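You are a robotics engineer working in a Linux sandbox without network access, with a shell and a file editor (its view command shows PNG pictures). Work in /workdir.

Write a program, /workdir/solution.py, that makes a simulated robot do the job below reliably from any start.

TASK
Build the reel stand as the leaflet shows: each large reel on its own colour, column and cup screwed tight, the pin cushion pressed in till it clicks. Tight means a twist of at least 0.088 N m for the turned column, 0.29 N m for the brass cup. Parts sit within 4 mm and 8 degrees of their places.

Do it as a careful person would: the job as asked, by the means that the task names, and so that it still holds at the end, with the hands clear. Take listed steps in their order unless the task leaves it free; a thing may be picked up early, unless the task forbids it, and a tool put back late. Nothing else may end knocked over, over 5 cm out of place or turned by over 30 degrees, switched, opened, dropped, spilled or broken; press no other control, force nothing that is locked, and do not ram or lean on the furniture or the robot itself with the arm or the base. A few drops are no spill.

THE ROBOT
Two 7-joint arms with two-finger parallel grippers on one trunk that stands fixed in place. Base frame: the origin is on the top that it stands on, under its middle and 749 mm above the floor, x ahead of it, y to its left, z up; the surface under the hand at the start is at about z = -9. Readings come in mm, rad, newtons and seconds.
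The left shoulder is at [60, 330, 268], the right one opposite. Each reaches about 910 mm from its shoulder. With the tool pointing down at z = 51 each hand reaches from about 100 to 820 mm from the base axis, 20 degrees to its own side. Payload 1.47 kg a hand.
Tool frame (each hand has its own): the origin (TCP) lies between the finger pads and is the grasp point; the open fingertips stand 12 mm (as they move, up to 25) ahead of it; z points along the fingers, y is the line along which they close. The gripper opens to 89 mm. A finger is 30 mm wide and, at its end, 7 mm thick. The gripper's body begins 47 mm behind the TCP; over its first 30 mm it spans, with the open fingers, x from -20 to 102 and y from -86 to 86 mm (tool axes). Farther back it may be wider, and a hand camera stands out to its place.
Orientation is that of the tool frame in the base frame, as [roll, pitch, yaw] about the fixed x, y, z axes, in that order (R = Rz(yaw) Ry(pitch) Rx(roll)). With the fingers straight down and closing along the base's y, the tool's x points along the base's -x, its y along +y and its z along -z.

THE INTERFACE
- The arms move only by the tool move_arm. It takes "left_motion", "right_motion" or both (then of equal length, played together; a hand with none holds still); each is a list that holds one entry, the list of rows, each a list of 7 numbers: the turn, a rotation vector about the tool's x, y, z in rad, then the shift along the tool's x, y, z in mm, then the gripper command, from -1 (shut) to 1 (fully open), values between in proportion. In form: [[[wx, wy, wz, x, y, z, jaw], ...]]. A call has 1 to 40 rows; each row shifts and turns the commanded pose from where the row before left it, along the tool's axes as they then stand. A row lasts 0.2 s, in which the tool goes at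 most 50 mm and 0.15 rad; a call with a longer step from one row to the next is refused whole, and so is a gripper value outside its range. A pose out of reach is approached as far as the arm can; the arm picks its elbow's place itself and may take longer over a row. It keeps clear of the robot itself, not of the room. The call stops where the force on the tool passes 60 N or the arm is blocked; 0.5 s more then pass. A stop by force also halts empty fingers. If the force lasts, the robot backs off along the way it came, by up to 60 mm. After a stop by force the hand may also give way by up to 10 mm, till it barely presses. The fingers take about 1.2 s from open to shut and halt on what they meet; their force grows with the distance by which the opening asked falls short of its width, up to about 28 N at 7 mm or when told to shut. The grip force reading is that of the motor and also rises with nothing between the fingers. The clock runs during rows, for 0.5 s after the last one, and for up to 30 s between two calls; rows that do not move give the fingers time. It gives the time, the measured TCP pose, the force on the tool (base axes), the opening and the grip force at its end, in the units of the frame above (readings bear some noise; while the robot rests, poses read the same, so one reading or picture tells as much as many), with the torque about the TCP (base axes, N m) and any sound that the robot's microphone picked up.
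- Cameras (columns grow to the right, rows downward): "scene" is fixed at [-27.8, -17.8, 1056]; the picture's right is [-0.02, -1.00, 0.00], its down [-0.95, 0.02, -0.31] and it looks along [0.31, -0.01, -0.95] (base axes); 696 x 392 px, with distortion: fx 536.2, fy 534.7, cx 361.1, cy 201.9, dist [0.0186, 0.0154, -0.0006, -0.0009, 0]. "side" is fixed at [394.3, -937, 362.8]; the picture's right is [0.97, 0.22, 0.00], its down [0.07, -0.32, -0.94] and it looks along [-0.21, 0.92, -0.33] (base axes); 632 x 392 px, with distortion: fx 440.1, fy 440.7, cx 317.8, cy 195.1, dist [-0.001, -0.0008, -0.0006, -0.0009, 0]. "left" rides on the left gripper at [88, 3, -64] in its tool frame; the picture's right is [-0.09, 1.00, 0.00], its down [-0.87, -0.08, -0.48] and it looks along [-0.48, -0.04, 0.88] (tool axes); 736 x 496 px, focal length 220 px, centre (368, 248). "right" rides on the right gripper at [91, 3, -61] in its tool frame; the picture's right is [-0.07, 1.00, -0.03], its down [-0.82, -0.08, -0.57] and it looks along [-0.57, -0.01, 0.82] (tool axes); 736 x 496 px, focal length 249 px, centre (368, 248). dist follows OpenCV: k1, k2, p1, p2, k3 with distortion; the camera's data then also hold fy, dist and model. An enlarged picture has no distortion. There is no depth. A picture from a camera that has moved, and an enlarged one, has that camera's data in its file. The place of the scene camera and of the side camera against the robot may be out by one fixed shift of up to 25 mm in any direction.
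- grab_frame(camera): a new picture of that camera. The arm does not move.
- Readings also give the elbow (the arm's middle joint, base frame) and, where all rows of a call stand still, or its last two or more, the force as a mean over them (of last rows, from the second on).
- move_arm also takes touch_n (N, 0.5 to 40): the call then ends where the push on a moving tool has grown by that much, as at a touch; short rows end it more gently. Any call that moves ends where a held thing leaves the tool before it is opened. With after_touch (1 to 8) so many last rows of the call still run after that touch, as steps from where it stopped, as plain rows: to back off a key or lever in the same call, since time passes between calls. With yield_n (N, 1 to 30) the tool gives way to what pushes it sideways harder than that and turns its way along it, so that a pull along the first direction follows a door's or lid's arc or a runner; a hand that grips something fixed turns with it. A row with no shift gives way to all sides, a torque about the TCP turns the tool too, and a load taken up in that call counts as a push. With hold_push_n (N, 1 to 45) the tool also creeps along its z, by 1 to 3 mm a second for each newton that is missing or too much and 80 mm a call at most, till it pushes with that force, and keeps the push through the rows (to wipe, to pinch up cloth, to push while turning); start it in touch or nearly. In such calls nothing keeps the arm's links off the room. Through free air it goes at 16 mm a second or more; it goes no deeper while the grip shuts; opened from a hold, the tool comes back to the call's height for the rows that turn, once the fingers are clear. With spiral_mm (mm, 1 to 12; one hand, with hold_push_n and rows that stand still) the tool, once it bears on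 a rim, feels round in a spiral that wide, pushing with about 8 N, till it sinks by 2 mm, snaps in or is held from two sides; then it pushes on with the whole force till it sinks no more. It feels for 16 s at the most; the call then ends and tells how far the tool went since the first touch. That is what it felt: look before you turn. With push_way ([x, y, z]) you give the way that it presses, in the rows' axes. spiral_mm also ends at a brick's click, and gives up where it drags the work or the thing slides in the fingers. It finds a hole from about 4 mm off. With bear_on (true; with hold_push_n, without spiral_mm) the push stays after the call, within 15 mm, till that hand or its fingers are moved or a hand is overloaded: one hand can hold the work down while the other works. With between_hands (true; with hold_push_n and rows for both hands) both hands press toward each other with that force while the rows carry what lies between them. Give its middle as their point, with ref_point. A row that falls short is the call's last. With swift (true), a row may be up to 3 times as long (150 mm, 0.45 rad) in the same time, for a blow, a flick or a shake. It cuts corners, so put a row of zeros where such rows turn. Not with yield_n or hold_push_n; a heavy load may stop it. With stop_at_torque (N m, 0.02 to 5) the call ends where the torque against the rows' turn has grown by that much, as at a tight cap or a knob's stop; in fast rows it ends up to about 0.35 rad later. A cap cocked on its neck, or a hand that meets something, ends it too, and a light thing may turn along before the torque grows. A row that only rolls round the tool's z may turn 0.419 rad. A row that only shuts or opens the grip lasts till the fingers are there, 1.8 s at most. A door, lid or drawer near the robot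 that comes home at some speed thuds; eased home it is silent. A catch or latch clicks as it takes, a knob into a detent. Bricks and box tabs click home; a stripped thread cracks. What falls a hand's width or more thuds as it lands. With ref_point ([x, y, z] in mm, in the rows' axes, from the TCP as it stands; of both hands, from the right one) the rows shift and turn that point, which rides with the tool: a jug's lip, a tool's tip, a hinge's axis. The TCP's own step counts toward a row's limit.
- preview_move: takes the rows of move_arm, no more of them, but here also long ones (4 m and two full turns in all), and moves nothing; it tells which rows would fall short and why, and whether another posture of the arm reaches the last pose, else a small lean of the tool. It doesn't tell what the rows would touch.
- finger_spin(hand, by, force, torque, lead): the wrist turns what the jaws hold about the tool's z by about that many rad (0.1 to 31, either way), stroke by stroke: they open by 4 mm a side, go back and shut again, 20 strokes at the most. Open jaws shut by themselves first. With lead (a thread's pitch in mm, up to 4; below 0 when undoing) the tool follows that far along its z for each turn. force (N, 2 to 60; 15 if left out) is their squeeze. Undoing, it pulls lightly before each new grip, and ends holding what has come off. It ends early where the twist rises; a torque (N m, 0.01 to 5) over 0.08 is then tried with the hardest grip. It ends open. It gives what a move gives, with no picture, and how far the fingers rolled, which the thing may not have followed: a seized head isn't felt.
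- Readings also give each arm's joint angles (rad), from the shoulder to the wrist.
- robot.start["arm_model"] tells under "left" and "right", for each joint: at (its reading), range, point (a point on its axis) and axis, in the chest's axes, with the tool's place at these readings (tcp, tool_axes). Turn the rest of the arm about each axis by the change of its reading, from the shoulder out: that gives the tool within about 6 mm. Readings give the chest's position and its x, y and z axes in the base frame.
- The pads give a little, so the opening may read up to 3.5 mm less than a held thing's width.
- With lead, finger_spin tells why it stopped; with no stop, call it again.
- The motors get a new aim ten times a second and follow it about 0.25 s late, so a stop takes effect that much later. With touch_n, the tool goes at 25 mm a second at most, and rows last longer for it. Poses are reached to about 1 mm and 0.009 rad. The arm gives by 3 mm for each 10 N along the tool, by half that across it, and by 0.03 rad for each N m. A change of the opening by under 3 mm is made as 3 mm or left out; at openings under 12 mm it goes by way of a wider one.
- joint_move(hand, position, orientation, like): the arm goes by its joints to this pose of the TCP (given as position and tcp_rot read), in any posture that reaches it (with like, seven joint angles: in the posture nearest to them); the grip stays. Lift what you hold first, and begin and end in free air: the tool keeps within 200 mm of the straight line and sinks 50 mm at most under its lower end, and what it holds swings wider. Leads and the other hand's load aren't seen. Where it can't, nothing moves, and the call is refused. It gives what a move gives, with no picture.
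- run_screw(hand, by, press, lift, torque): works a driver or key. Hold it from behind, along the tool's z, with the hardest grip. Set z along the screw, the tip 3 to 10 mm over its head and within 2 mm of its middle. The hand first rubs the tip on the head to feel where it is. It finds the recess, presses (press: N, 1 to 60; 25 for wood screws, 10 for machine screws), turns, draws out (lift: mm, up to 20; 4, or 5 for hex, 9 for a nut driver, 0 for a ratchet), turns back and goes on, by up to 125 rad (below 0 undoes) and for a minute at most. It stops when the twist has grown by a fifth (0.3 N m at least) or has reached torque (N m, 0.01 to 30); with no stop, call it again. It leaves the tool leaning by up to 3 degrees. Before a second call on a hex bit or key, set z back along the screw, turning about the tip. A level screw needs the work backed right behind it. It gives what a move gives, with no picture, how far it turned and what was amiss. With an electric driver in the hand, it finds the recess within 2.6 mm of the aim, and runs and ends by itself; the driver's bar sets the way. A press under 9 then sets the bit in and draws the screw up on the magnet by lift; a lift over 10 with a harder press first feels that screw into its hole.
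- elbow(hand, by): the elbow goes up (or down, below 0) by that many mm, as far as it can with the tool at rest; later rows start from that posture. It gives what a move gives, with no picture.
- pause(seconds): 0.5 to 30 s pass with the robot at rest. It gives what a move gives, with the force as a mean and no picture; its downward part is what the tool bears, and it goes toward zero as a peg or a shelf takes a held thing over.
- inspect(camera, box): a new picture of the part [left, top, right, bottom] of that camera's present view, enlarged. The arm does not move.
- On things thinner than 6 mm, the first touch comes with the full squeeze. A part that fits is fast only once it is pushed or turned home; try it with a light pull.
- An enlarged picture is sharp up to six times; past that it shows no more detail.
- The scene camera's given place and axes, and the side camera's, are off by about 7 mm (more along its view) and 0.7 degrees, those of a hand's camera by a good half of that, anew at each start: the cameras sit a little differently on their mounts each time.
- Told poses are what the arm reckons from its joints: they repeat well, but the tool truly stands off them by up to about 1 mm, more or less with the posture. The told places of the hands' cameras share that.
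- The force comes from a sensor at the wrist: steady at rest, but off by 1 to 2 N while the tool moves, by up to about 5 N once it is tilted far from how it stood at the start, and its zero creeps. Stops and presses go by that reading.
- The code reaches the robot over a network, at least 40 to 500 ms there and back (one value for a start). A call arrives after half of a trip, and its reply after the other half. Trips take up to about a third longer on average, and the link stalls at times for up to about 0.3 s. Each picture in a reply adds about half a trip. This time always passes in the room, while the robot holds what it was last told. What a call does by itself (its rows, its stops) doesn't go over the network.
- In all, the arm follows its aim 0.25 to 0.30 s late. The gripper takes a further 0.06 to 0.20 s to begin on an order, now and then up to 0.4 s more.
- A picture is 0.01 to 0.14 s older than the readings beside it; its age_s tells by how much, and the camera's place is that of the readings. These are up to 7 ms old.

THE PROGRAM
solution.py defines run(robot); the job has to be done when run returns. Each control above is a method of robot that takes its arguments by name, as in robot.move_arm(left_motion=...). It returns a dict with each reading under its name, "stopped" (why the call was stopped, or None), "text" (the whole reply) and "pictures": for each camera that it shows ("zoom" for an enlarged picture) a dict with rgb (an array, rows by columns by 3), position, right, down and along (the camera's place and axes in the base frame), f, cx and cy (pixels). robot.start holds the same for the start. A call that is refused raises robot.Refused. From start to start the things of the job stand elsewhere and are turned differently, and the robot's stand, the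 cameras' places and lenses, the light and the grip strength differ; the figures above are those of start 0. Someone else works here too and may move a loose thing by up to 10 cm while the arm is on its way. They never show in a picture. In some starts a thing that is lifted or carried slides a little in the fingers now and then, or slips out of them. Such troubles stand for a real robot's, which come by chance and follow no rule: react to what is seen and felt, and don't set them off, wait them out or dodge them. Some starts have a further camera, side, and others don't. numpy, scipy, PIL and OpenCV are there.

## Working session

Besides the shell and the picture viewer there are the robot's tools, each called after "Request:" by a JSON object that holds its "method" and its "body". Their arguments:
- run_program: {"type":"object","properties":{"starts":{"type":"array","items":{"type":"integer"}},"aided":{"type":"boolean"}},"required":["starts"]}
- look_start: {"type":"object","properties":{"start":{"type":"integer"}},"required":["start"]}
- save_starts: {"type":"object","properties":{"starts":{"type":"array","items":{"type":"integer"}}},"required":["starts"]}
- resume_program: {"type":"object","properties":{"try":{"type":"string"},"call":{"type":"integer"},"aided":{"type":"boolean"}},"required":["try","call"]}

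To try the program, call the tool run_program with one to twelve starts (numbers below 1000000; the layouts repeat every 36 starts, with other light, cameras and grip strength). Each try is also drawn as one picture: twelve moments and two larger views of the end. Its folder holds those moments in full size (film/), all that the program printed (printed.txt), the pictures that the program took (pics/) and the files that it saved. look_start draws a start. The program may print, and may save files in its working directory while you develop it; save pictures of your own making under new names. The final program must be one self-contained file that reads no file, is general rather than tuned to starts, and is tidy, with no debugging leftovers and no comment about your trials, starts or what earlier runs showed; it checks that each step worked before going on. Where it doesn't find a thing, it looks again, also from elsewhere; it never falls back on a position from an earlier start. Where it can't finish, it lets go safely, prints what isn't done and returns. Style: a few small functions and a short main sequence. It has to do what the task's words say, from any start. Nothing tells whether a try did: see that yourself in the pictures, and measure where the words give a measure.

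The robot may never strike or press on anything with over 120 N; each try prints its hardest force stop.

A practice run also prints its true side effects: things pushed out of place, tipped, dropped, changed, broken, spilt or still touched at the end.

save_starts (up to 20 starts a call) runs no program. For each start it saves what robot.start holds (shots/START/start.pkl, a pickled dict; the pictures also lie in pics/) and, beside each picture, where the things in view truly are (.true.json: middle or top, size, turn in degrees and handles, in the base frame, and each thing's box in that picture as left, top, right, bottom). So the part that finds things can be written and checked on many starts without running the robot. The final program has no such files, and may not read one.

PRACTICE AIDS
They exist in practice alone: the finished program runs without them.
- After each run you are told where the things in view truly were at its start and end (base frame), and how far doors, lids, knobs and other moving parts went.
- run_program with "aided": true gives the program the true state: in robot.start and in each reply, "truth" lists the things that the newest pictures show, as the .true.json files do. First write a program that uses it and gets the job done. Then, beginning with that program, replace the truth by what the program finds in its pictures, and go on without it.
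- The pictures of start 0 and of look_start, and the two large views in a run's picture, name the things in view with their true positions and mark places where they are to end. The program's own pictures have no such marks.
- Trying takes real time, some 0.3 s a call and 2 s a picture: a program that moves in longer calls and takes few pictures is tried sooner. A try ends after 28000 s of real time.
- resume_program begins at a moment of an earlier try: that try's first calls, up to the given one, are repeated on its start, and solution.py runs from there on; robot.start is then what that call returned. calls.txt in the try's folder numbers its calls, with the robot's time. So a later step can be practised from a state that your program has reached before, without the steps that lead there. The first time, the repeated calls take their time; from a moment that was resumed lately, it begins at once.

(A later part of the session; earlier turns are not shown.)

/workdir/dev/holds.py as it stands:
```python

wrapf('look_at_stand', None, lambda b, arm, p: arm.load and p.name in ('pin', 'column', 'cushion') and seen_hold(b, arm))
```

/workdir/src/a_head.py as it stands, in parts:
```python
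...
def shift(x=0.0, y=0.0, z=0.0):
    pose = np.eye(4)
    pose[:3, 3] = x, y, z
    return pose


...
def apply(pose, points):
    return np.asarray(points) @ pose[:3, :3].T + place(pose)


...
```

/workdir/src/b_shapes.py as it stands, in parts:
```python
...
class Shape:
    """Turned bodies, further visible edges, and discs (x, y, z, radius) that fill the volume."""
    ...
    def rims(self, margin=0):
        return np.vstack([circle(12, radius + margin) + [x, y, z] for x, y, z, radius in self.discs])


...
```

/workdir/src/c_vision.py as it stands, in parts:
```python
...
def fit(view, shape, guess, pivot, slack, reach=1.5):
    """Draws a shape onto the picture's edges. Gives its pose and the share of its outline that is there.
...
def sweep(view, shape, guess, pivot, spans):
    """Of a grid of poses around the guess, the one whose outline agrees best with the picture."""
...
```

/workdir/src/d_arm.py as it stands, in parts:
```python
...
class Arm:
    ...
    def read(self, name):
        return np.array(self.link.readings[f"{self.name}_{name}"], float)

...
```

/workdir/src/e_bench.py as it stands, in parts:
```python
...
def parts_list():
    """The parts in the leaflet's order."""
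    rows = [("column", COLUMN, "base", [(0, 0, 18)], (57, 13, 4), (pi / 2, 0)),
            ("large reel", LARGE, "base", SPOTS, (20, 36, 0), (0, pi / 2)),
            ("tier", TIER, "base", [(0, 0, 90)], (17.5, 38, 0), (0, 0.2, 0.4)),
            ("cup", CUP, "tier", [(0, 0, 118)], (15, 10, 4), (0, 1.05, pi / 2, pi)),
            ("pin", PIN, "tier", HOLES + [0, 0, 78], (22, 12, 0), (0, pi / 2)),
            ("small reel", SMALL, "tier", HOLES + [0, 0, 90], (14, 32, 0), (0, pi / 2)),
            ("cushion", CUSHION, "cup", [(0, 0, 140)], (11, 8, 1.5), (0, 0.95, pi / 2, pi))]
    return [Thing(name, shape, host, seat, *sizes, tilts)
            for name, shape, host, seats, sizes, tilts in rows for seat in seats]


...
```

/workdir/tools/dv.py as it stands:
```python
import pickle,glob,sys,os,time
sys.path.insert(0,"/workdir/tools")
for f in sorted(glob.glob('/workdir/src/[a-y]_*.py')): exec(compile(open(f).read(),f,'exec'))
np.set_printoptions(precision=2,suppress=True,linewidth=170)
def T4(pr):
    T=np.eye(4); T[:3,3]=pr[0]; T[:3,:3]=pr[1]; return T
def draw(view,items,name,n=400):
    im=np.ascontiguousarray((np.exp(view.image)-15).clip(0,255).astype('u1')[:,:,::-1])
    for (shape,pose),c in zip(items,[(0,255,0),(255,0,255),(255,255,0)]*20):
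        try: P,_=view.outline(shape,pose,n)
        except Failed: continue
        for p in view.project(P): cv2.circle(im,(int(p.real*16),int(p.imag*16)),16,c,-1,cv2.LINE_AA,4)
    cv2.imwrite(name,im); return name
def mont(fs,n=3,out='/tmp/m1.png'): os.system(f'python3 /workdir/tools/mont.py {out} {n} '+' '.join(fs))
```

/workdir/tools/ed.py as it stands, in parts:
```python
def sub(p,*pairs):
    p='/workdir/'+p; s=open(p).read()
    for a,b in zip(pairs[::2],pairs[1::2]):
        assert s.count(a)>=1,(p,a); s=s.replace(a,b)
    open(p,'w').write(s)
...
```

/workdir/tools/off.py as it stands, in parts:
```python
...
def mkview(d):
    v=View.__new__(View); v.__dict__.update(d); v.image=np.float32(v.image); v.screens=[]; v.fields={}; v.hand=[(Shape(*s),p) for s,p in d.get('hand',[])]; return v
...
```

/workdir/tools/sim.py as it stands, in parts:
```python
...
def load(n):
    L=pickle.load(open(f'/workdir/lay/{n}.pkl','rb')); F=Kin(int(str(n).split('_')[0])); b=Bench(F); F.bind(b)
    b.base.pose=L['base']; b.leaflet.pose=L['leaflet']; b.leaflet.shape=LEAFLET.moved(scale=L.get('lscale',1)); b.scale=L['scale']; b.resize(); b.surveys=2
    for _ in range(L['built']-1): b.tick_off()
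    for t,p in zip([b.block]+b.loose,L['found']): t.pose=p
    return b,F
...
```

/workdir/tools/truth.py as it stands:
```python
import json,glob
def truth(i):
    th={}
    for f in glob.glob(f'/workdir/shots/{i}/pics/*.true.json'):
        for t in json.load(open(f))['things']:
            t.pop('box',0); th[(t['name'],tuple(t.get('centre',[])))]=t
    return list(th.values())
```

```bash
cd /workdir; grep -h HOLD runs/051_*/log.txt | cut -c1-170 | head -80
```

```text
137    HOLD column q 0.93 foot [ 1.   0.2 -1.9] tilt [-0.  -0.8  0. ] TRUE turned colum d [-1.   1.4 -0.7] tilt 0
785    HOLD pin q 0.88 foot [ 2.4 -0.1 -2.7] tilt [ 0.  -1.6 -0. ] TRUE brass pin d [-3.2  1.4 -3.6] tilt 1
810    HOLD pin q 0.87 foot [ 1.  -0.1 -0.5] tilt [-0.   0.4  0. ] TRUE brass pin d [ 1.   1.2 -0.5] tilt 0
890    HOLD pin q 0.82 foot [ 1.   0.4 -0. ] tilt [-0.   0.1 -0. ] TRUE brass pin d [-1.3  0.8 -0.1] tilt 0
930    HOLD pin q 0.75 foot [ 3.5  0.8 -2.6] tilt [-0.  12.6 -0. ] TRUE brass pin d [ 0.1  2.4 -3.5] tilt 0
1125    HOLD cushion q 0.80 foot [-4.9  0.7  2.5] tilt [-0.  -7.4 -0. ] TRUE small white  d [ -41.8   11.6 -107.9] tilt 0
143    HOLD column q 0.91 foot [-0.   0.1  1.1] tilt [0.  0.3 0. ] TRUE turned colum d [-0.4  0.3  0.2] tilt 0
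704    HOLD pin q 0.77 foot [0.6 0.2 1.2] tilt [-0.  10.7  0. ] TRUE brass pin d [3.7 0.7 1.4] tilt 0
715    HOLD pin q 0.94 foot [-2.2  0.1  2.6] tilt [-0.  2. -0.] TRUE brass pin d [2.2 0.3 2.8] tilt 0
717    HOLD pin q 0.93 foot [-2.5  0.1  3.8] tilt [ 0.   3.7 -0. ] TRUE brass pin d [6.  0.4 6.7] tilt 0
728    HOLD pin q 0.95 foot [ 0.8  0.1 -1.1] tilt [ 0.  -0.5 -0. ] TRUE brass pin d [1.2 0.2 1.8] tilt 2
791    HOLD pin q 0.85 foot [ 4.6  0.1 -1.3] tilt [-0.   4.8 -0. ] TRUE brass pin d [-2.7 -1.  -1.1] tilt 0
819    HOLD pin q 0.95 foot [-2.   0.1  1.1] tilt [0.  1.2 0. ] TRUE brass pin d [-1.   2.   1.3] tilt 0
844    HOLD pin q 0.95 foot [-1.7  0.5  2.9] tilt [-0.   3.2  0. ] TRUE brass pin d [2.6 0.7 3.4] tilt 0
929    HOLD pin q 0.95 foot [-3.8  0.8  3. ] tilt [0.  2.7 0. ] TRUE brass pin d [-1.9  4.1  4.3] tilt 179
1178    HOLD cushion q 0.97 foot [-0.4  0.3 -0.6] tilt [ 0.  -2.1  0. ] TRUE small white  d [  -4.    41.7 -105.1] tilt 0
135    HOLD column q 0.90 foot [1.2 0.5 0.2] tilt [-0.  -0.3 -0. ] TRUE turned colum d [-1.4  0.9 -0.4] tilt 0
453    HOLD large reel q 0.86 foot [-2.1  0.4 -0.7] tilt [ 0.  -4.5  0. ] TRUE large blue r d [-0.3  1.8 -0.9] tilt 178
674    HOLD pin q 0.93 foot [0.  0.8 0.6] tilt [ 0.  -0.2 -0. ] TRUE brass pin d [ 0.7  1.  -0.1] tilt 0
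699    HOLD pin q 0.95 foot [ 1.7  0.6 -2.2] tilt [-0.  -2.1 -0. ] TRUE brass pin d [-2.9  0.4 -2.3] tilt 0
710    HOLD pin q 0.95 foot [-0.8  0.4  1.1] tilt [0.  0.4 0. ] TRUE brass pin d [0.9 0.1 0.6] tilt 0
712    HOLD pin q 0.95 foot [-2.  -0.2  2.7] tilt [0.  2.1 0. ] TRUE brass pin d [3.6 0.1 3.3] tilt 0
794    HOLD pin q 0.73 foot [ 5.5  0.9 -6.2] tilt [-0.   1.2 -0. ] TRUE brass pin d [-0.7  5.3 -6.3] tilt 0
819    HOLD pin q 0.94 foot [0.2 0.1 1.7] tilt [-0.   0.2 -0. ] TRUE brass pin d [-0.7  0.2 -0.2] tilt 0
1042    HOLD cushion q 0.77 foot [-4.7 -0.1  3.5] tilt [-0.  -8.5 -0. ] TRUE small white  d [ -37.6   -5.7 -103.6] tilt 0
138    HOLD column q 0.94 foot [0.1 0.4 0.5] tilt [-0.   0.2  0. ] TRUE turned colum d [-0.2 -0.1 -0.2] tilt 1
408    HOLD tier q 0.94 foot [-0.4  0.1 -0.4] tilt [ 0.  -0.1 -0. ] TRUE upper tier d [ 0.1  0.1 -0. ] tilt 0
566    HOLD pin q 0.96 foot [ 0.1 -0.2 -0.2] tilt [0.  0.4 0. ] TRUE brass pin d [ 0.2 -0.5 -0.1] tilt 0
591    HOLD pin q 0.95 foot [-1.7 -0.5  2.6] tilt [-0.   2.3 -0. ] TRUE brass pin d [0.9 2.6 3. ] tilt 0
666    HOLD pin q 0.94 foot [-2.8 -0.4  2.8] tilt [0. 4. 0.] TRUE brass pin d [ 3.9 -1.5  3.8] tilt 0
706    HOLD pin q 0.71 foot [ 3.   0.9 -4.1] tilt [0.  1.9 0. ] TRUE brass pin d [ 1.   2.  -3.9] tilt 179
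208    HOLD column q 0.94 foot [-0.1  0.1  0.8] tilt [-0.   5.4  0. ] TRUE turned colum d [ 0.8  0.4 -0.5] tilt 6
794    HOLD pin q 0.81 foot [ 1.3  0.3 -1.6] tilt [ 0.  -0.7 -0. ] TRUE brass pin d [-0.4 -0.9 -1.2] tilt 0
819    HOLD pin q 0.95 foot [-1.6 -0.1  3.4] tilt [0. 2. 0.] TRUE brass pin d [ 1.5 -1.6  2.5] tilt 0
893    HOLD pin q 0.88 foot [-1.4 -0.   3.1] tilt [-0.   1.6  0. ] TRUE brass pin d [2.1 1.  2.2] tilt 0
935    HOLD pin q 0.95 foot [-2.3  0.6  1.4] tilt [-0.   2.4 -0. ] TRUE brass pin d [ 2.4 -2.8  2. ] tilt 180
1209    HOLD cushion q 0.95 foot [ 0.3  0.2 -1.3] tilt [ 0.  -1.3  0. ] TRUE small white  d [  35.6   23.1 -105.8] tilt 0
149    HOLD column q 0.87 foot [ 1.3 -0.3 -1.7] tilt [ 0.  -0.8  0. ] TRUE turned colum d [-1.1  1.7 -1.3] tilt 0
421    HOLD large reel q 0.95 foot [ 0.3  0.1 -2. ] tilt [-0. -4.  0.] TRUE large green  d [-1.5 -0.2 -0.4] tilt 176
720    HOLD pin q 0.95 foot [-0.9  0.1  1. ] tilt [-0.   0.9  0. ] TRUE brass pin d [ 1.4 -0.4  1.6] tilt 0
746    HOLD pin q 0.94 foot [ 0.7 -0.1 -1.5] tilt [-0.  -1.5 -0. ] TRUE brass pin d [-0.6 -0.9 -1.4] tilt 0
824    HOLD pin q 0.94 foot [ 1.6 -0.  -1.6] tilt [-0.  -1.4 -0. ] TRUE brass pin d [-1.8  1.6 -1.6] tilt 0
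865    HOLD pin q 0.93 foot [-0.6 -0.2  1.3] tilt [-0.   1.9 -0. ] TRUE brass pin d [-1.6 -1.   1.3] tilt 0
876    HOLD pin q 0.88 foot [ 0.5  0.2 -0.4] tilt [-0.   0.8 -0. ] TRUE brass pin d [-1.7 -1.1  0.1] tilt 0
878    HOLD pin q 0.88 foot [ 0.1 -0.1 -0.4] tilt [-0.  0. -0.] TRUE brass pin d [-1.7 -0.9 -0.3] tilt 0
1067    HOLD cushion q 0.94 foot [-1.3  0.4 -0.2] tilt [ 0.  -3.1 -0. ] TRUE small white  d [  32.7  -31.3 -106.2] tilt 0
132    HOLD column q 0.92 foot [-0.8 -0.2 -1. ] tilt [-0.  -0.6 -0. ] TRUE turned colum d [ 0.3  0.2 -0.6] tilt 1
610    HOLD pin q 0.88 foot [-1.6  0.3  1.4] tilt [ 0.   6.5 -0. ] TRUE brass pin d [2.4 0.7 2.6] tilt 0
686    HOLD pin q 0.94 foot [-2.2 -0.   4.3] tilt [-0.  4. -0.] TRUE brass pin d [1.2 5.4 4.2] tilt 0
697    HOLD pin q 0.95 foot [-2.3 -0.2  3.4] tilt [-0.   2.5 -0. ] TRUE brass pin d [1.4 5.2 4. ] tilt 2
699    HOLD pin q 0.93 foot [-1.7 -0.1  2.5] tilt [ 0.   1.9 -0. ] TRUE brass pin d [2.  7.7 6.6] tilt 2
731    HOLD pin q 0.94 foot [-1.   0.2  0.7] tilt [-0.   0.5 -0. ] TRUE brass pin d [-1.2  1.   0.8] tilt 0
794    HOLD pin q 0.95 foot [-1.9 -0.4  3.2] tilt [ 0.   2.6 -0. ] TRUE brass pin d [-0.1  4.2  2.9] tilt 180
129    HOLD column q 0.94 foot [-0.8  0.1  1.2] tilt [0.  1.9 0. ] TRUE turned colum d [2.3 1.4 0.2] tilt 0
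140    HOLD column q 0.93 foot [ 0.  -0.3  0.5] tilt [-0.   2.1 -0. ] TRUE turned colum d [2.  1.2 0.2] tilt 0
142    HOLD column q 0.92 foot [0.  0.  0.1] tilt [-0.  -0.1 -0. ] TRUE turned colum d [1.9 1.2 0.3] tilt 0
744    HOLD pin q 0.95 foot [ 2.5  0.1 -3.3] tilt [-0.  -1.8  0. ] TRUE brass pin d [-2.7  0.3 -2.4] tilt 0
769    HOLD pin q 0.94 foot [-2.  -0.3  3.4] tilt [0.  2.3 0. ] TRUE brass pin d [0.6 3.4 3.3] tilt 0
795    HOLD pin q 0.75 foot [ 5.1  0.5 -6.5] tilt [ 0.  -0.1  0. ] TRUE brass pin d [-4.6  1.4 -6.8] tilt 0
820    HOLD pin q 0.93 foot [ 0.8  0.1 -0.2] tilt [ 0.  -0.2 -0. ] TRUE brass pin d [ 0.1 -0.5  0.1] tilt 1
1043    HOLD cushion q 0.95 foot [-0.7  0.3  0.1] tilt [-0.  -4.6  0. ] TRUE small white  d [  42.2   -2.2 -105.6] tilt 0
```

```bash
cd /workdir; cat tools/holds.py; cat tools/svall.py; ls runs/051_start322 | grep -v "^v0\|^v1\|^sv"; ls runs/051_start322/film; sed -n 1,200p src/c_vision.py
```

```text
import sys,re,numpy as np
n=0
for f in sys.argv[1:]:
    L=open(f).read().split('\n')
    for i,l in enumerate(L):
        m=re.search(r' hold (\w+).*TRUE (.*) d \[(.*?)\] tilt (\d+)',l)
        if m and m[1] not in('cup','cushion'):
            d=np.array(m[3].split(),float); n+=1
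            if np.linalg.norm(d)>2 or 2<int(m[4])<178: print(f.split('/')[1][-3:],re.sub(r' +',' ',l)[:190],'|',[re.sub(' +',' ',x)[-40:] for x in L[i:i+6] if 'inserted' in x or 'FAILED' in x][:1])
print(n)
# crops of a point in all survey views that show it: file x y [z]
exec(open('/workdir/tools/off.py').read())
rows=[]
for a in sys.argv[1:]:
    f,x,y=a.split(','); D=pickle.load(open(f,'rb')); V=[mkview(d) for d in D['views']]; p=np.array([float(x),float(y),0]); ims=[]
    for v in sorted(V,key=lambda v:norm(place(v.pose)-p)):
        c=v.project(p)
        if v.border(c)>-20 and len(ims)<5:
            im=np.uint8(np.clip(np.exp(v.image)-15,0,255))[...,::-1]; ims.append(cv2.warpAffine(im,np.float32([[1,0,140-c.real],[0,1,110-c.imag]]),(280,220)))
    rows.append(np.hstack(ims+[ims[0]*0]*(5-len(ims))))
cv2.imwrite('/tmp/m1.png',np.vstack(rows))
calls.txt
film
film.png
log.txt
pics
printed.txt
solution.py
00_0s.png
01_52s.png
02_140s.png
03_264s.png
04_406s.png
05_624s.png
06_981s.png
07_1206s.png
08_1490s.png
09_1865s.png
10_2546s.png
11_2906s.png

# ---------------------------------------------------------------- seeing

class View:
    """A hand camera's picture. `mount` is that camera's correction, shared by all its views."""

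    def __init__(self, picture, mount):
        self.image = np.log(picture["rgb"].astype(np.float32) + 15)
        self.size = complex(*self.image.shape[1::-1])
        self.focal, self.centre = picture["f"], complex(picture["cx"] - 0.5, picture["cy"] - 0.5)
        self.told = shift(*picture["position"])
        self.told[:3, :3] = np.transpose([picture[axis] for axis in ("right", "down", "along")])
        self.mount, self.fields = mount, {}
        self.hand, self.screens = [], []  # shapes with their poses, which may hide what is looked for

    @property
    def pose(self):
        return self.told @ self.mount

    def project(self, points):
        """Pixels as complex numbers, column + 1j * row."""
        x, y, z = np.moveaxis(apply(inv(self.pose), points), -1, 0)
        return self.centre + self.focal * (x + 1j * y) / np.maximum(z, 1)

    def border(self, pixels):
        rest = self.size - 1 - 1j - pixels
        return np.minimum(np.minimum(pixels.real, pixels.imag), np.minimum(rest.real, rest.imag))

    def colours(self, pixels, blur=0.7):
        return cv2.remap(cv2.GaussianBlur(self.image, (0, 0), blur), np.float32(pixels.real),
                         np.float32(pixels.imag), cv2.INTER_CUBIC, borderMode=cv2.BORDER_REPLICATE)

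    def edges(self, shrink):
        if shrink not in self.fields:
            self.fields[shrink] = edge_field(cv2.resize(self.image, None, None, shrink, shrink, cv2.INTER_AREA))
        return self.fields[shrink]

    def outline(self, shape, pose, count):
        eye = place(self.pose)
        points, tangents = outline(shape, pose, eye, count)
        seen = self.border(self.project(points)) > 3
        for screen, at in self.hand + self.screens:
            seen &= ~hidden(screen, apply(inv(at), points), apply(inv(at), eye))
        return points[seen], tangents[seen]


def edge_field(image):
    """Sharp edges as complex numbers of twice their normal's angle; soft shading is left out."""
    dx, dy = np.gradient(cv2.GaussianBlur(image, (0, 0), 0.5), axis=(0, 1))
    slopes = ((dx + 1j * dy) ** 2).sum(2)
    steep = np.sqrt(abs(slopes))
    sharp = np.maximum(steep - 0.85 * cv2.GaussianBlur(steep, (0, 0), 2.5), 0)
    return slopes / (abs(slopes) + 1e-9) * sharp / (sharp + 0.04)


class Chart:
    """The directions of the edges in some views, laid out on level planes over a part of the table.

    Edges that earlier views show as well count for less.
    """

    def __init__(self, views, low, high, step, earlier=()):
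        self.views, self.earlier, self.step, self.planes = views, earlier, step, {}
        self.cells = np.moveaxis(np.mgrid[low[0]:high[0]:step, low[1]:high[1]:step], 0, -1)
        self.shape = self.cells.shape[:2]
        self.spare = self.shape[1] * int(180 / step)

    def covered(self, posts):
        mask = np.zeros(self.shape, np.uint8)
        for x, y, _, radius in np.rint((posts - [*self.cells[0, 0], 0, 0]) / self.step).astype(int).tolist():
            cv2.circle(mask, (y, x), radius, 1, -1)
        return mask > 0

    def blend(self, views, z):
        points, total, weights = np.insert(self.cells, 2, z, axis=2), 0, 0.01
        for view in views:
            pixels, rays = view.project(points), place(view.pose) - points
            weight = np.clip(view.border(pixels) / 8, 0, 1) * unit(rays)[..., 2] ** 6
            image = view.colours(pixels, 0.4 * self.step * view.focal / max(rays[0, 0, 2], 50))
            total += weight * edge_field(image)
            weights += weight
        return total / weights

    def plane(self, z):
        if z not in self.planes:
            field = np.pad(np.ravel(self.blend(self.views, z) - 0.4 * self.blend(self.earlier, z)), self.spare)
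            self.planes[z] = np.float32([field.real, field.imag])
        return self.planes[z]

    def match(self, points, tangents):
        """For each cell, how well the edges agree with an outline that is shifted there."""
        wanted = -np.exp(2j * bearing(tangents.T))
        wanted -= 0.8 * wanted.mean()  # grain that runs all one way earns little
        score = np.zeros(self.shape, np.float32).ravel()
        for (x, y, z), way in zip(np.rint(points / [self.step, self.step, 3]).astype(int), wanted / abs(wanted).sum()):
            first = self.spare + x * self.shape[1] + y
            score += np.float32([way.real, way.imag]) @ self.plane(3 * z)[:, first:first + score.size]
        return score.reshape(self.shape)


def nearest_edges(view, points, tangents, reach):
    """Searches across an outline for edges: their pixels, the normals (in mm a pixel), their strengths."""
    pixels = view.project(points)
    along = view.project(points + 0.1 * tangents) - pixels
    along /= abs(along) + 1e-12
    per_mm = view.focal / apply(inv(view.pose), points)[:, 2].mean()
    half = int(2 * reach * per_mm) + 6
    steps = np.arange(-half, half + 1) / 2
    lines = pixels[:, None] + 1j * along[:, None] * steps
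    left, right = (view.colours(lines + side * along[:, None], 1.2) for side in (-1, 1))
    across = norm((left + right)[:, 4:] - (left + right)[:, :-4], axis=2) / 2
    strength = across / (across + 0.06 + norm(left - right, axis=2)[:, 2:-2])
    peaks = (across[:, 1:-1] >= across[:, 2:]) & (across[:, 1:-1] >= across[:, :-2])
    strength, steps = strength[:, 1:-1] * peaks, steps[3:-3]
    strength *= 1 - 0.4 * (steps / steps[0]) ** 2
    return pixels + 1j * along * steps[strength.argmax(1)], 1j * along / per_mm, strength.max(1)


def fit(view, shape, guess, pivot, slack, reach=1.5):
    """Draws a shape onto the picture's edges. Gives its pose and the share of its outline that is there.

    `slack` tells how far the pose may differ from the guess along and about the pivot's axes.
    """
    def posed(change):
        return pivoted(guess, pivot, nudge(change * slack))

    def misses(change):
        offsets = view.project(apply(posed(change), points)) - pixels
        return np.r_[np.arctan(3 * (offsets * normals.conj()).real / width) * strength, change]

    best = np.zeros(6)
    for width in np.geomspace(reach, 0.5, 5):
        points, tangents = view.outline(shape, posed(best), 300)
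        if len(points) < 20:
            return guess, 0.0
        pixels, normals, strength = nearest_edges(view, points, tangents, width)
        points = apply(inv(posed(best)), points)
        best = least_squares(misses, best, method="lm", max_nfev=100).x
    return posed(best), np.sum(strength > 0.4) / (len(strength) + 10)


def sweep(view, shape, guess, pivot, spans):
    """Of a grid of poses around the guess, the one whose outline agrees best with the picture."""
    points, tangents = view.outline(shape, guess, 160)
    if len(points) < 10:
        return guess
    shrink = np.clip(round(norm(place(view.pose) - place(pivot)) / view.focal / 0.7, 1), 0.2, 1)
    field, dashes = view.edges(shrink), apply(inv(pivot), [points, points + 0.1 * tangents])
    steps = np.repeat([1.0, 1.5 / norm(dashes, axis=2).max()], 3)
    grids = [step * np.arange(-int(span / step), int(span / step) + 1) for span, step in zip(spans, steps)]
    shifts, results = np.array(list(product(*grids[:3]))), []
    for angles in product(*grids[3:]):
        starts, ends = apply(pivot @ turn(*angles), dashes)
        wanted = np.exp(2j * np.angle(view.project(ends) - view.project(starts)))
        pixels = (view.project(starts + shifts[:, None] @ pivot[:3, :3].T) + 0.5 + 0.5j) * shrink
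        cells = np.ravel_multi_index((pixels.imag.astype(int), pixels.real.astype(int)), field.shape, "clip")
        scores = (field.take(cells) * (wanted - 0.5 * wanted.mean())).real.mean(1)
        results.append((scores.max() - 0.02 * norm(angles), *shifts[scores.argmax()], *angles))
    return pivoted(guess, pivot, nudge(max(results)[1:]))


def search(chart, shape, rests, allowed=True, count=1):
    """The best few places on a chart for a shape in one of its resting poses, as (score, pose)."""
    best = np.zeros(chart.shape, np.float32)
    which = np.zeros(best.shape, int)
    for index, rest in enumerate(rests):
        points, tangents = outline(shape, rest, (0.1, 0, 3000), 120)
        level = abs(tangents[:, 2]) < 0.9
        score = chart.match(points[level], tangents[level]) * allowed
        which[score > best] = index
        best = np.maximum(best, score)
    found = []
    for _ in range(count):
        cell = np.unravel_index(best.argmax(), best.shape)
        found.append((best[cell], shift(*chart.cells[cell]) @ rests[which[cell]]))
        best[norm(chart.cells - chart.cells[cell], axis=2) < 18] = 0
    return found


def search_sizes(chart, shape, rests, scales, allowed=True):
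    """The best place for a shape of unknown size, as (score, pose, scale)."""
    return max(((*search(chart, shape.moved(scale=scale), rests, allowed)[0], scale) for scale in scales),
               key=lambda found: found[0])


def facing(views, point):
    """The few views that show a point best."""
    showing = [view for view in views if view.border(view.project(point)) > 15]
    return sorted(showing, key=lambda view: norm(place(view.pose) - point))[:3]


def hue(views, points):
    """Red and blue against green at some points, with each picture's colour cast taken out."""
    colours = [np.median(view.colours(view.project(points[None]))[0], 0) - np.median(view.image, (0, 1))
               for view in facing(views, points.mean(0))]
    red, green, blue = np.mean(colours or [np.zeros(3)], 0)
    return np.array([red - green, blue - green])
```

View /workdir/runs/051_start322/film/11_2906s.png

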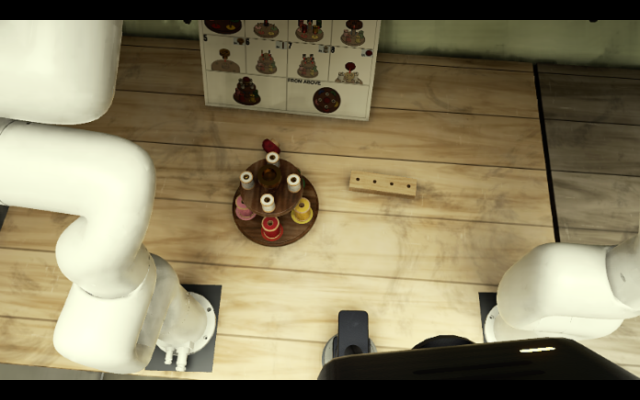

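```bash
cd /workdir; cat tools/off.py; cat tools/ed.py
```

```text
# offline bench from saved survey data
exec(open('/workdir/tools/dv.py').read())
from truth import truth
KEY={'tier':'tier','block':'block','cup':'cup','large reel':'large','small reel':'small','cushion':'cushion','column':'column','pin':'brass pin'}
def mkview(d):
    v=View.__new__(View); v.__dict__.update(d); v.image=np.float32(v.image); v.screens=[]; v.fields={}; v.hand=[(Shape(*s),p) for s,p in d.get('hand',[])]; return v
def mkbench(D):
    b=Bench.__new__(Bench); b.base,b.block=Thing('base',BASE,pose=D['base']),Thing('block',BLOCK); b.leaflet=Thing('leaflet',LEAFLET,pose=D.get('leaflet')); b.feet=Thing('robot',ROBOT_FEET,pose=np.eye(4))
    b.scale=D['scale']; b.built=[b.base]; b.misses=[]; b.surveys=int(os.environ.get("SV",2)); b.loose=parts_list(); b.resize(); return b
class Fake:
    Refused=KeyError
    def __init__(s,n): s.start=pickle.load(open(f'/workdir/shots/{n%36}/start.pkl','rb'))
    def grab_frame(s,camera): return s.start
def fullbench(D,n,key='found'):
    b=Bench(Fake(n)); b.base.pose=D['base']; b.leaflet.pose=D['leaflet']; b.scale=D['scale']; b.resize(); b.surveys=2
    for _ in range(D['built']-1): b.tick_off()
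    for t,p in zip([b.block]+b.loose,D[key]): t.pose=p
    return b
def sub(p,*pairs):
    p='/workdir/'+p; s=open(p).read()
    for a,b in zip(pairs[::2],pairs[1::2]):
        assert s.count(a)>=1,(p,a); s=s.replace(a,b)
    open(p,'w').write(s)
def fn(p,name,new):
    """replace a top-level def (or a method, if name starts with spaces)"""
    import re
    p='/workdir/'+p; s=open(p).read(); ind=name[:len(name)-len(name.lstrip())]
    a=s.index('\n'+ind+'def '+name.strip()+'(')+1
    m=re.compile(r'\n\n+(?= {0,%d}\S)'%len(ind)).search(s,a); b=m.start()+1 if m else len(s)
    if not new and m: b=m.end()
    open(p,'w').write(s[:a]+new.lstrip('\n')+s[b:])
```

```bash
cd /workdir; ls runs/051_start322/v11*; python3 tools/sv.py 2 runs/051_start322/v1176_locate_bad.pkl; cp /tmp/m1.png /tmp/m2.png; python3 tools/svall.py runs/051_start322/sv5.pkl,463,179 runs/051_start322/sv6.pkl,463,179 runs/051_start322/sv7.pkl,463,179; cat tools/sv.py; cat tools/tfind.py
```

```text
runs/051_start322/v1100_locate.pkl
runs/051_start322/v1104_locate.pkl
runs/051_start322/v1156_locate.pkl
runs/051_start322/v1176_locate_bad.pkl
exec(open('/workdir/tools/off.py').read())
fs=[]
for f in sys.argv[2:]:
    D=pickle.load(open(f,'rb')); v=mkview(D['view']); v.screens=[(Shape(*s),p) for s,p in D['view']['screens']]
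    n=draw(v,[(Shape(*D['shape']),D['pose'])],'/tmp/'+f.split('start')[-1].replace('/','_')[:-4]+'_%.2f.png'%D['q'],250); fs.append(n)
mont(fs,int(sys.argv[1]))
exec(open('/workdir/tools/off.py').read())
import glob
_fk,_rate,_ru=find_kind,rate,rate_unexpected
inner=[0]
def rate(b,V,t,g):
    r=_rate(b,V,t,g)
    if not inner[0]: R.append((*r,'e'))
    return r
def rate_unexpected(b,V,t,g):
    inner[0]=1; r=_ru(b,V,t,g); inner[0]=0; R.append((*r,'u')); return r
def find_kind(b,V,ch,group,likely,th):
    name=group[0].name
    if os.environ.get('ONLY') and name not in ('tier','block',b.loose[0].name): return
    R.clear(); _fk(b,V,ch,group,likely,th)
    o=[];seen=[]
    for q,p,k in sorted(R,key=lambda r:-r[0]):
        m=apply(p,[0,0,group[0].height/2])
        if any(norm(m-x)<15 for x in seen): continue
        seen.append(m)
        o.append('%.0f'%(100*q)+('' if not th else k+'(%d,%d,%d)'%tuple(m))+('T%d'%np.degrees(np.arccos(p[2,2].clip(-1,1))) if p[2,2]<.999 and th else ''))
        if len(o)>len(group): break
    out.append(name[:5]+' '+' '.join(o[:-1])+' > '+o[-1])
for f in sys.argv[1:]:
    D=pickle.load(open(f,'rb')); V=[mkview(d) for d in D['views']]; b=mkbench(D); out=[]; R=[]; t0=time.time()
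    f1=min(glob.glob(os.path.dirname(f)+'/sv*.pkl'),key=lambda s:int(s.split('sv')[-1][:-4])); D1=pickle.load(open(f1,'rb'))
    b.first_views=[] if f1==f else [mkview(d) for d in D1['views']]
    for _ in range(D.get('built',1)-1): b.built.append(b.loose.pop(0))
    b.set_stand(b.base,b.base.pose); b.misses=D.get('misses',[])
    for t,p in zip([b.block]+b.loose,D.get('before',[])): t.pose=p
    if f1!=f: b.loose[0].lay=D1['found'][D['built']]
    if b.leaflet.pose is None: find_leaflet(b,V)
    find_parts(b,V); print(f[5:8],f.split('start')[1][:-4],'%.0fs'%(time.time()-t0),' | '.join(out),flush=True)
```

View /tmp/m2.png

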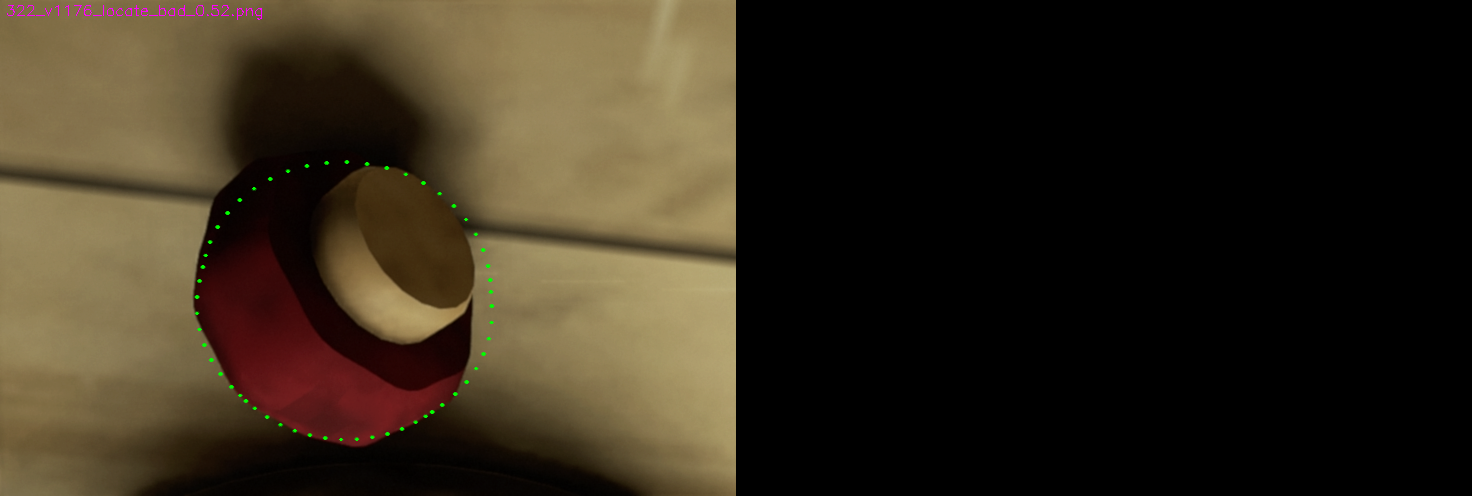

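View /tmp/m1.png

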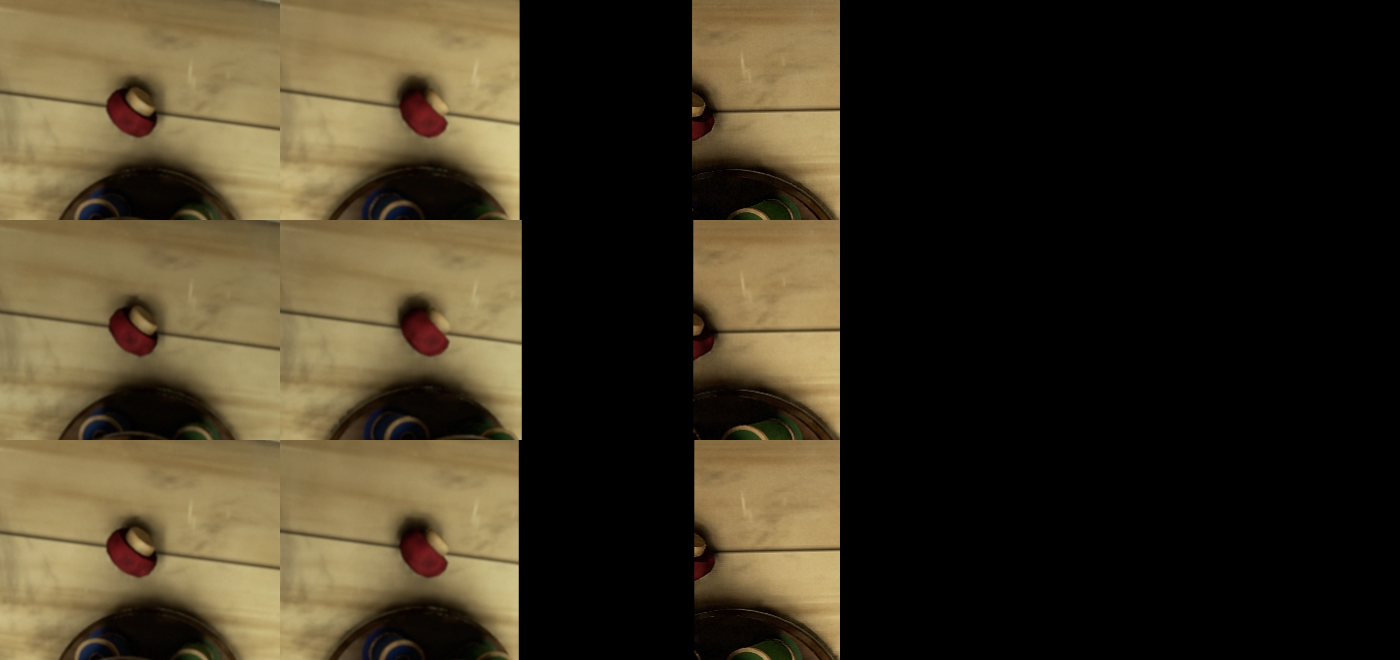

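```bash
cd /workdir; cp -r src /tmp/src_bak51; python3 - <<'E'
exec(open('/workdir/tools/ed.py').read())
sub('src/e_bench.py','(0, 0.95, pi / 2, pi))]','(0, 0.95, pi / 2, 2.1, 2.6, pi))]')
E
tools/mk; cat tools/tf; ONLY=1 tools/tf runs/051_start322/sv{5,6,7,8,9,10}.pkl
```

```text
1465 /workdir/solution.py
export OMP_NUM_THREADS=1 OPENBLAS_NUM_THREADS=1; cd /workdir; printf '%s\n' "$@" | xargs -P2 -n1 python3 tools/tfind.py | sort
051 322/sv10 84s block 72 > 27 | cushi 34u(305,125,132)T120 > 33u(363,175,125)
051 322/sv5 82s block 73 > 30 | cushi 77u(322,159,162) > 45u(463,178,14)
051 322/sv6 87s block 70 > 28 | cushi 58u(321,161,162) > 51u(-19,578,21)T89
051 322/sv7 85s block 72 > 27 | cushi 51u(460,181,21)T120 > 34u(403,154,33)
051 322/sv8 84s block 72 > 35 | cushi 56u(255,146,40)T89 > 54u(-42,534,14)
051 322/sv9 82s block 70 > 36 | cushi 39u(408,-480,14) > 35u(303,108,132)T120
```

```bash
cd /workdir; cat > /tmp/evh.py <<'E'
exec(open('/workdir/tools/off.py').read())
import glob
np.set_printoptions(precision=1,suppress=True,linewidth=200)
res={}
for f in sorted(glob.glob('/workdir/runs/051_*/v*_hold.pkl')):
    D=pickle.load(open(f,'rb')); m=D['more']
    if m['name']!='pin' or 'pin' not in m['true']['name']: continue
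    v=mkview(D['view']); v.screens=[(Shape(*s),p) for s,p in D['view']['screens']]; sh=Shape(*D['shape']); exp=D['guess']; tool=m['tool']; pivot=tool@shift(z=12)
    h=sh.rims()[:,2].max(); true=apply(inv(tool),np.array(m['true']['centre'],float))
    def err(p): return np.r_[apply(inv(tool)@p,[0,0,h/2])-true, np.degrees(np.arcsin((inv(tool)@p)[0,2]))-np.degrees(np.arcsin(tool[2,0]))][[0,2,3]]
    o=[('nom',exp,1)]
    for name,sp,sl in (('now',5,1),('x0',0,0),('x.2',0,.15)):
        p=sweep(v,sh,exp,pivot,(sp,0,7,0,.3,0)); p,q=fit(v,sh,p,pivot,(sl,.3,1,0,.03,0)); o.append((name,p,q))
    print(f[-22:-9],'tilt',m['true']['tilt'],*[f'| {n} {err(p)} q{q:.2f}' for n,p,q in o])
    for n,p,q in o: res.setdefault(n,[]).append(err(p if q>.8 else exp))
for n,r in res.items(): print(n,np.sqrt((np.array(r)**2).mean(0)),abs(np.array(r)).max(0))
E
python3 /tmp/evh.py
```

```text
tart288/v0785 tilt 1 | nom [ 0.4 -0.9  0. ] q1.00 | now [ 3.5 -3.6  1.6] q0.88 | x0 [ 0.4 -0.6 -0.1] q0.84 | x.2 [ 0.4 -0.6 -0. ] q0.85
tart288/v0810 tilt 0 | nom [ 0.5 -0.1  0.1] q1.00 | now [ 1.4 -0.5 -0.3] q0.87 | x0 [ 0.8  0.  -1. ] q0.90 | x.2 [ 0.7  0.1 -1. ] q0.90
tart288/v0890 tilt 0 | nom [ 0.5 -0.1 -0.3] q1.00 | now [ 1.5 -0.1 -0.4] q0.82 | x0 [ 0.7  0.7 -0.9] q0.82 | x.2 [ 0.7  0.6 -0.9] q0.83
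tart288/v0930 tilt 0 | nom [-0.7 -1.5 -0.1] q1.00 | now [ -2.3  -3.6 -12.6] q0.73 | x0 [ 1.3 -7.4 -9.8] q0.65 | x.2 [ 1.4 -7.4 -9.8] q0.66
tart289/v0704 tilt 0 | nom [-0.3 -0.2  0.2] q1.00 | now [ -3.8   1.4 -10.7] q0.75 | x0 [-0.2  1.  -0.3] q0.95 | x.2 [-0.2  1.  -0.3] q0.95
tart289/v0715 tilt 0 | nom [ 0.8  0.1 -0.2] q1.00 | now [-2.2  2.8 -2.2] q0.94 | x0 [ 0.8  0.  -0. ] q0.95 | x.2 [ 0.7  0.1 -0.1] q0.95
tart289/v0717 tilt 0 | nom [-2.2  2.8 -2.3] q1.00 | now [-6.   6.6 -5.9] q0.92 | x0 [-2.2  3.2 -2.3] q0.95 | x.2 [-2.2  3.1 -2.3] q0.95
tart289/v0728 tilt 2 | nom [-2.1  2.9  0. ] q1.00 | now [-1.1  1.8  0.5] q0.95 | x0 [-2.1  2.7 -0.2] q0.96 | x.2 [-2.   2.7 -0.2] q0.96
tart289/v0791 tilt 0 | nom [ 0.1  0.1 -0.1] q1.00 | now [ 2.9 -1.1 -4.9] q0.85 | x0 [ 1.4  0.3 -6.3] q0.88 | x.2 [ 1.4  0.3 -6.3] q0.88
tart289/v0819 tilt 0 | nom [0.2 0.1 0.2] q1.00 | now [-2.2  1.3 -1. ] q0.95 | x0 [ 0.9 -3.8 -3. ] q0.82 | x.2 [ 0.8 -3.7 -3.1] q0.82
tart289/v0844 tilt 0 | nom [ 0.3  0.4 -0.1] q1.00 | now [-2.7  3.4 -3.3] q0.95 | x0 [ 0.4  0.5 -0.6] q0.95 | x.2 [ 0.4  0.5 -0.6] q0.95
tart289/v0929 tilt 179 | nom [0.3 1.3 0.2] q1.00 | now [-4.5  4.3 -2.6] q0.95 | x0 [0.1 0.1 1.1] q0.95 | x.2 [0.  0.1 1.1] q0.95
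tart290/v0674 tilt 0 | nom [ 0.6 -0.7  0.1] q1.00 | now [-0.   0.6 -0.4] q0.87 | x0 [ 0.6 -0.   0.2] q0.95 | x.2 [0.6 0.  0.1] q0.87
tart290/v0699 tilt 0 | nom [ 0.4 -0.1 -0.1] q1.00 | now [ 2.8 -2.2  2. ] q0.95 | x0 [0.3 0.  0.1] q0.95 | x.2 [0.3 0.1 0.1] q0.95
tart290/v0710 tilt 0 | nom [ 0.  -0.6  0.1] q1.00 | now [-0.8  0.5 -0.3] q0.95 | x0 [-0.  -0.2  0.3] q0.95 | x.2 [-0.  -0.2  0.3] q0.95
tart290/v0712 tilt 0 | nom [-0.9  0.6 -0.3] q1.00 | now [-3.6  3.3 -2.4] q0.95 | x0 [-0.9  0.8 -0.2] q0.96 | x.2 [-0.9  0.8 -0.2] q0.96
tart290/v0794 tilt 0 | nom [ 0.2 -0.1 -0.2] q1.00 | now [ 5.3 -6.3 -1.4] q0.73 | x0 [ 1.1 -2.3 -4.6] q0.77 | x.2 [ 1.1 -2.3 -4.5] q0.77
tart290/v0819 tilt 0 | nom [ 0.5 -1.9 -0.1] q1.00 | now [ 0.7 -0.2 -0.3] q0.94 | x0 [ 0.6 -0.2 -0.3] q0.94 | x.2 [ 0.6 -0.1 -0.4] q0.94
tart312/v0566 tilt 0 | nom [-0.3  0.1  0.2] q1.00 | now [-0.3 -0.  -0.2] q0.96 | x0 [-0.2 -0.1 -0.1] q0.96 | x.2 [-0.3 -0.1 -0.1] q0.96
tart312/v0591 tilt 0 | nom [-0.2  0.3 -0.2] q1.00 | now [-2.8  3.  -2.6] q0.95 | x0 [-0.2  0.6 -0.5] q0.94 | x.2 [-0.2  0.6 -0.6] q0.94
tart312/v0666 tilt 0 | nom [0.1 1.  0.3] q1.00 | now [-4.1  3.9 -3.7] q0.94 | x0 [0.2 0.1 0. ] q0.95 | x.2 [0.2 0.1 0. ] q0.95
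tart312/v0706 tilt 179 | nom [-0.2  0.2  0.4] q1.00 | now [ 2.2 -3.9 -1.5] q0.72 | x0 [ 0.6 -2.3 -2.8] q0.74 | x.2 [ 0.6 -2.4 -2.7] q0.73
tart317/v0794 tilt 0 | nom [-0.7  0.4 -0. ] q1.00 | now [ 0.8 -1.1  0.6] q0.76 | x0 [-0.6  0.2 -0.4] q0.76 | x.2 [-0.6  0.2 -0.4] q0.76
tart317/v0819 tilt 0 | nom [ 0.2 -0.9  0.1] q1.00 | now [-2.1  2.4 -1.8] q0.95 | x0 [ 0.2  0.3 -0. ] q0.95 | x.2 [ 0.1  0.4 -0.1] q0.95
tart317/v0893 tilt 0 | nom [-0.3 -1.  -0.1] q1.00 | now [-2.3  2.1 -1.7] q0.88 | x0 [-0.3  0.3 -0.1] q0.92 | x.2 [-0.3  0.3 -0.1] q0.92
tart317/v0935 tilt 180 | nom [-0.4  0.6 -0. ] q1.00 | now [-3.6  2.  -2.4] q0.95 | x0 [ 0.6 -0.4 -4.5] q0.86 | x.2 [ 0.6 -0.4 -4.5] q0.86
tart318/v0720 tilt 0 | nom [-0.1  0.6 -0. ] q1.00 | now [-1.4  1.6 -0.9] q0.95 | x0 [-0.1  0.7  0.2] q0.95 | x.2 [-0.2  0.7  0.1] q0.95
tart318/v0746 tilt 0 | nom [-0.2  0.1 -0.1] q1.00 | now [ 1.1 -1.4  1.4] q0.94 | x0 [-0.3 -0.3  0.3] q0.94 | x.2 [-0.3 -0.2  0.2] q0.94
tart318/v0824 tilt 0 | nom [ 0.3 -0.1 -0.2] q1.00 | now [ 2.4 -1.6  1.3] q0.93 | x0 [ 0.4  0.1 -0.6] q0.94 | x.2 [ 0.4  0.1 -0.6] q0.94
tart318/v0865 tilt 0 | nom [-0.5  0.  -0. ] q1.00 | now [-1.9  1.3 -1.9] q0.93 | x0 [-0.3 -0.  -0.7] q0.93 | x.2 [-0.4  0.  -0.7] q0.93
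tart318/v0876 tilt 0 | nom [-2.2  0.4  0.1] q1.00 | now [-1.9  0.  -0.7] q0.88 | x0 [-2.   0.1 -0.7] q0.88 | x.2 [-2.   0.1 -0.7] q0.88
tart318/v0878 tilt 0 | nom [-1.9  0.1 -0.7] q1.00 | now [-1.8 -0.3 -0.7] q0.88 | x0 [-1.9 -0.2 -0.8] q0.88 | x.2 [-1.9 -0.2 -0.8] q0.88
tart322/v0610 tilt 0 | nom [ 2.   1.1 -0.1] q1.00 | now [-2.2  2.6 -6.6] q0.83 | x0 [1.8 0.8 0.8] q0.86 | x.2 [1.7 0.9 0.8] q0.86
tart322/v0686 tilt 0 | nom [-1.6 -0.1  0.2] q1.00 | now [-5.4  4.1 -3.7] q0.94 | x0 [-1.5  0.2 -0.5] q0.94 | x.2 [-1.5  0.3 -0.6] q0.94
tart322/v0697 tilt 2 | nom [-2.   0.6  0.1] q1.00 | now [-5.4  4.  -2.4] q0.95 | x0 [-2.   0.7  0.2] q0.95 | x.2 [-2.   0.7  0.2] q0.95
tart322/v0699 tilt 2 | nom [-5.4  4.  -2.4] q1.00 | now [-8.   6.6 -4.4] q0.94 | x0 [-5.4  4.1 -2.3] q0.94 | x.2 [-5.4  4.1 -2.3] q0.94
tart322/v0731 tilt 0 | nom [2.4 0.1 0. ] q1.00 | now [ 1.3  0.7 -0.4] q0.94 | x0 [ 2.3 -0.1  0.4] q0.94 | x.2 [ 2.3 -0.1  0.4] q0.94
tart322/v0794 tilt 180 | nom [-1.3 -0.4 -0.2] q1.00 | now [-4.2  2.9 -2.8] q0.95 | x0 [-1.2 -0.2 -0.6] q0.95 | x.2 [-1.3 -0.1 -0.6] q0.95
tart323/v0744 tilt 0 | nom [-0.5  0.9  0.3] q1.00 | now [ 2.6 -2.4  2.1] q0.95 | x0 [-0.  -0.7 -1.8] q0.77 | x.2 [-0.1 -0.7 -1.8] q0.77
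tart323/v0769 tilt 0 | nom [-0.6 -0.1 -0. ] q1.00 | now [-3.5  3.2 -2.4] q0.94 | x0 [-0.6  0.5 -0.2] q0.95 | x.2 [-0.6  0.5 -0.2] q0.95
tart323/v0795 tilt 0 | nom [-0.4 -0.3  0.1] q1.00 | now [ 4.7 -6.8  0.2] q0.74 | x0 [ 0.5 -3.  -3.8] q0.67 | x.2 [ 0.5 -3.3 -4.3] q0.72
tart323/v0820 tilt 1 | nom [-0.3  0.3 -0.3] q1.00 | now [ 0.5  0.1 -0.1] q0.92 | x0 [-0.3  0.8 -0.6] q0.92 | x.2 [-0.2  0.8 -0.7] q0.92
nom [1.3 1.1 0.5] [5.4 4.  2.4]
now [2.9 2.6 2.4] [8.  6.6 6.6]
x0 [1.3 1.2 1.5] [5.4 4.1 6.3]
x.2 [1.3 1.2 1.5] [5.4 4.1 6.3]
```

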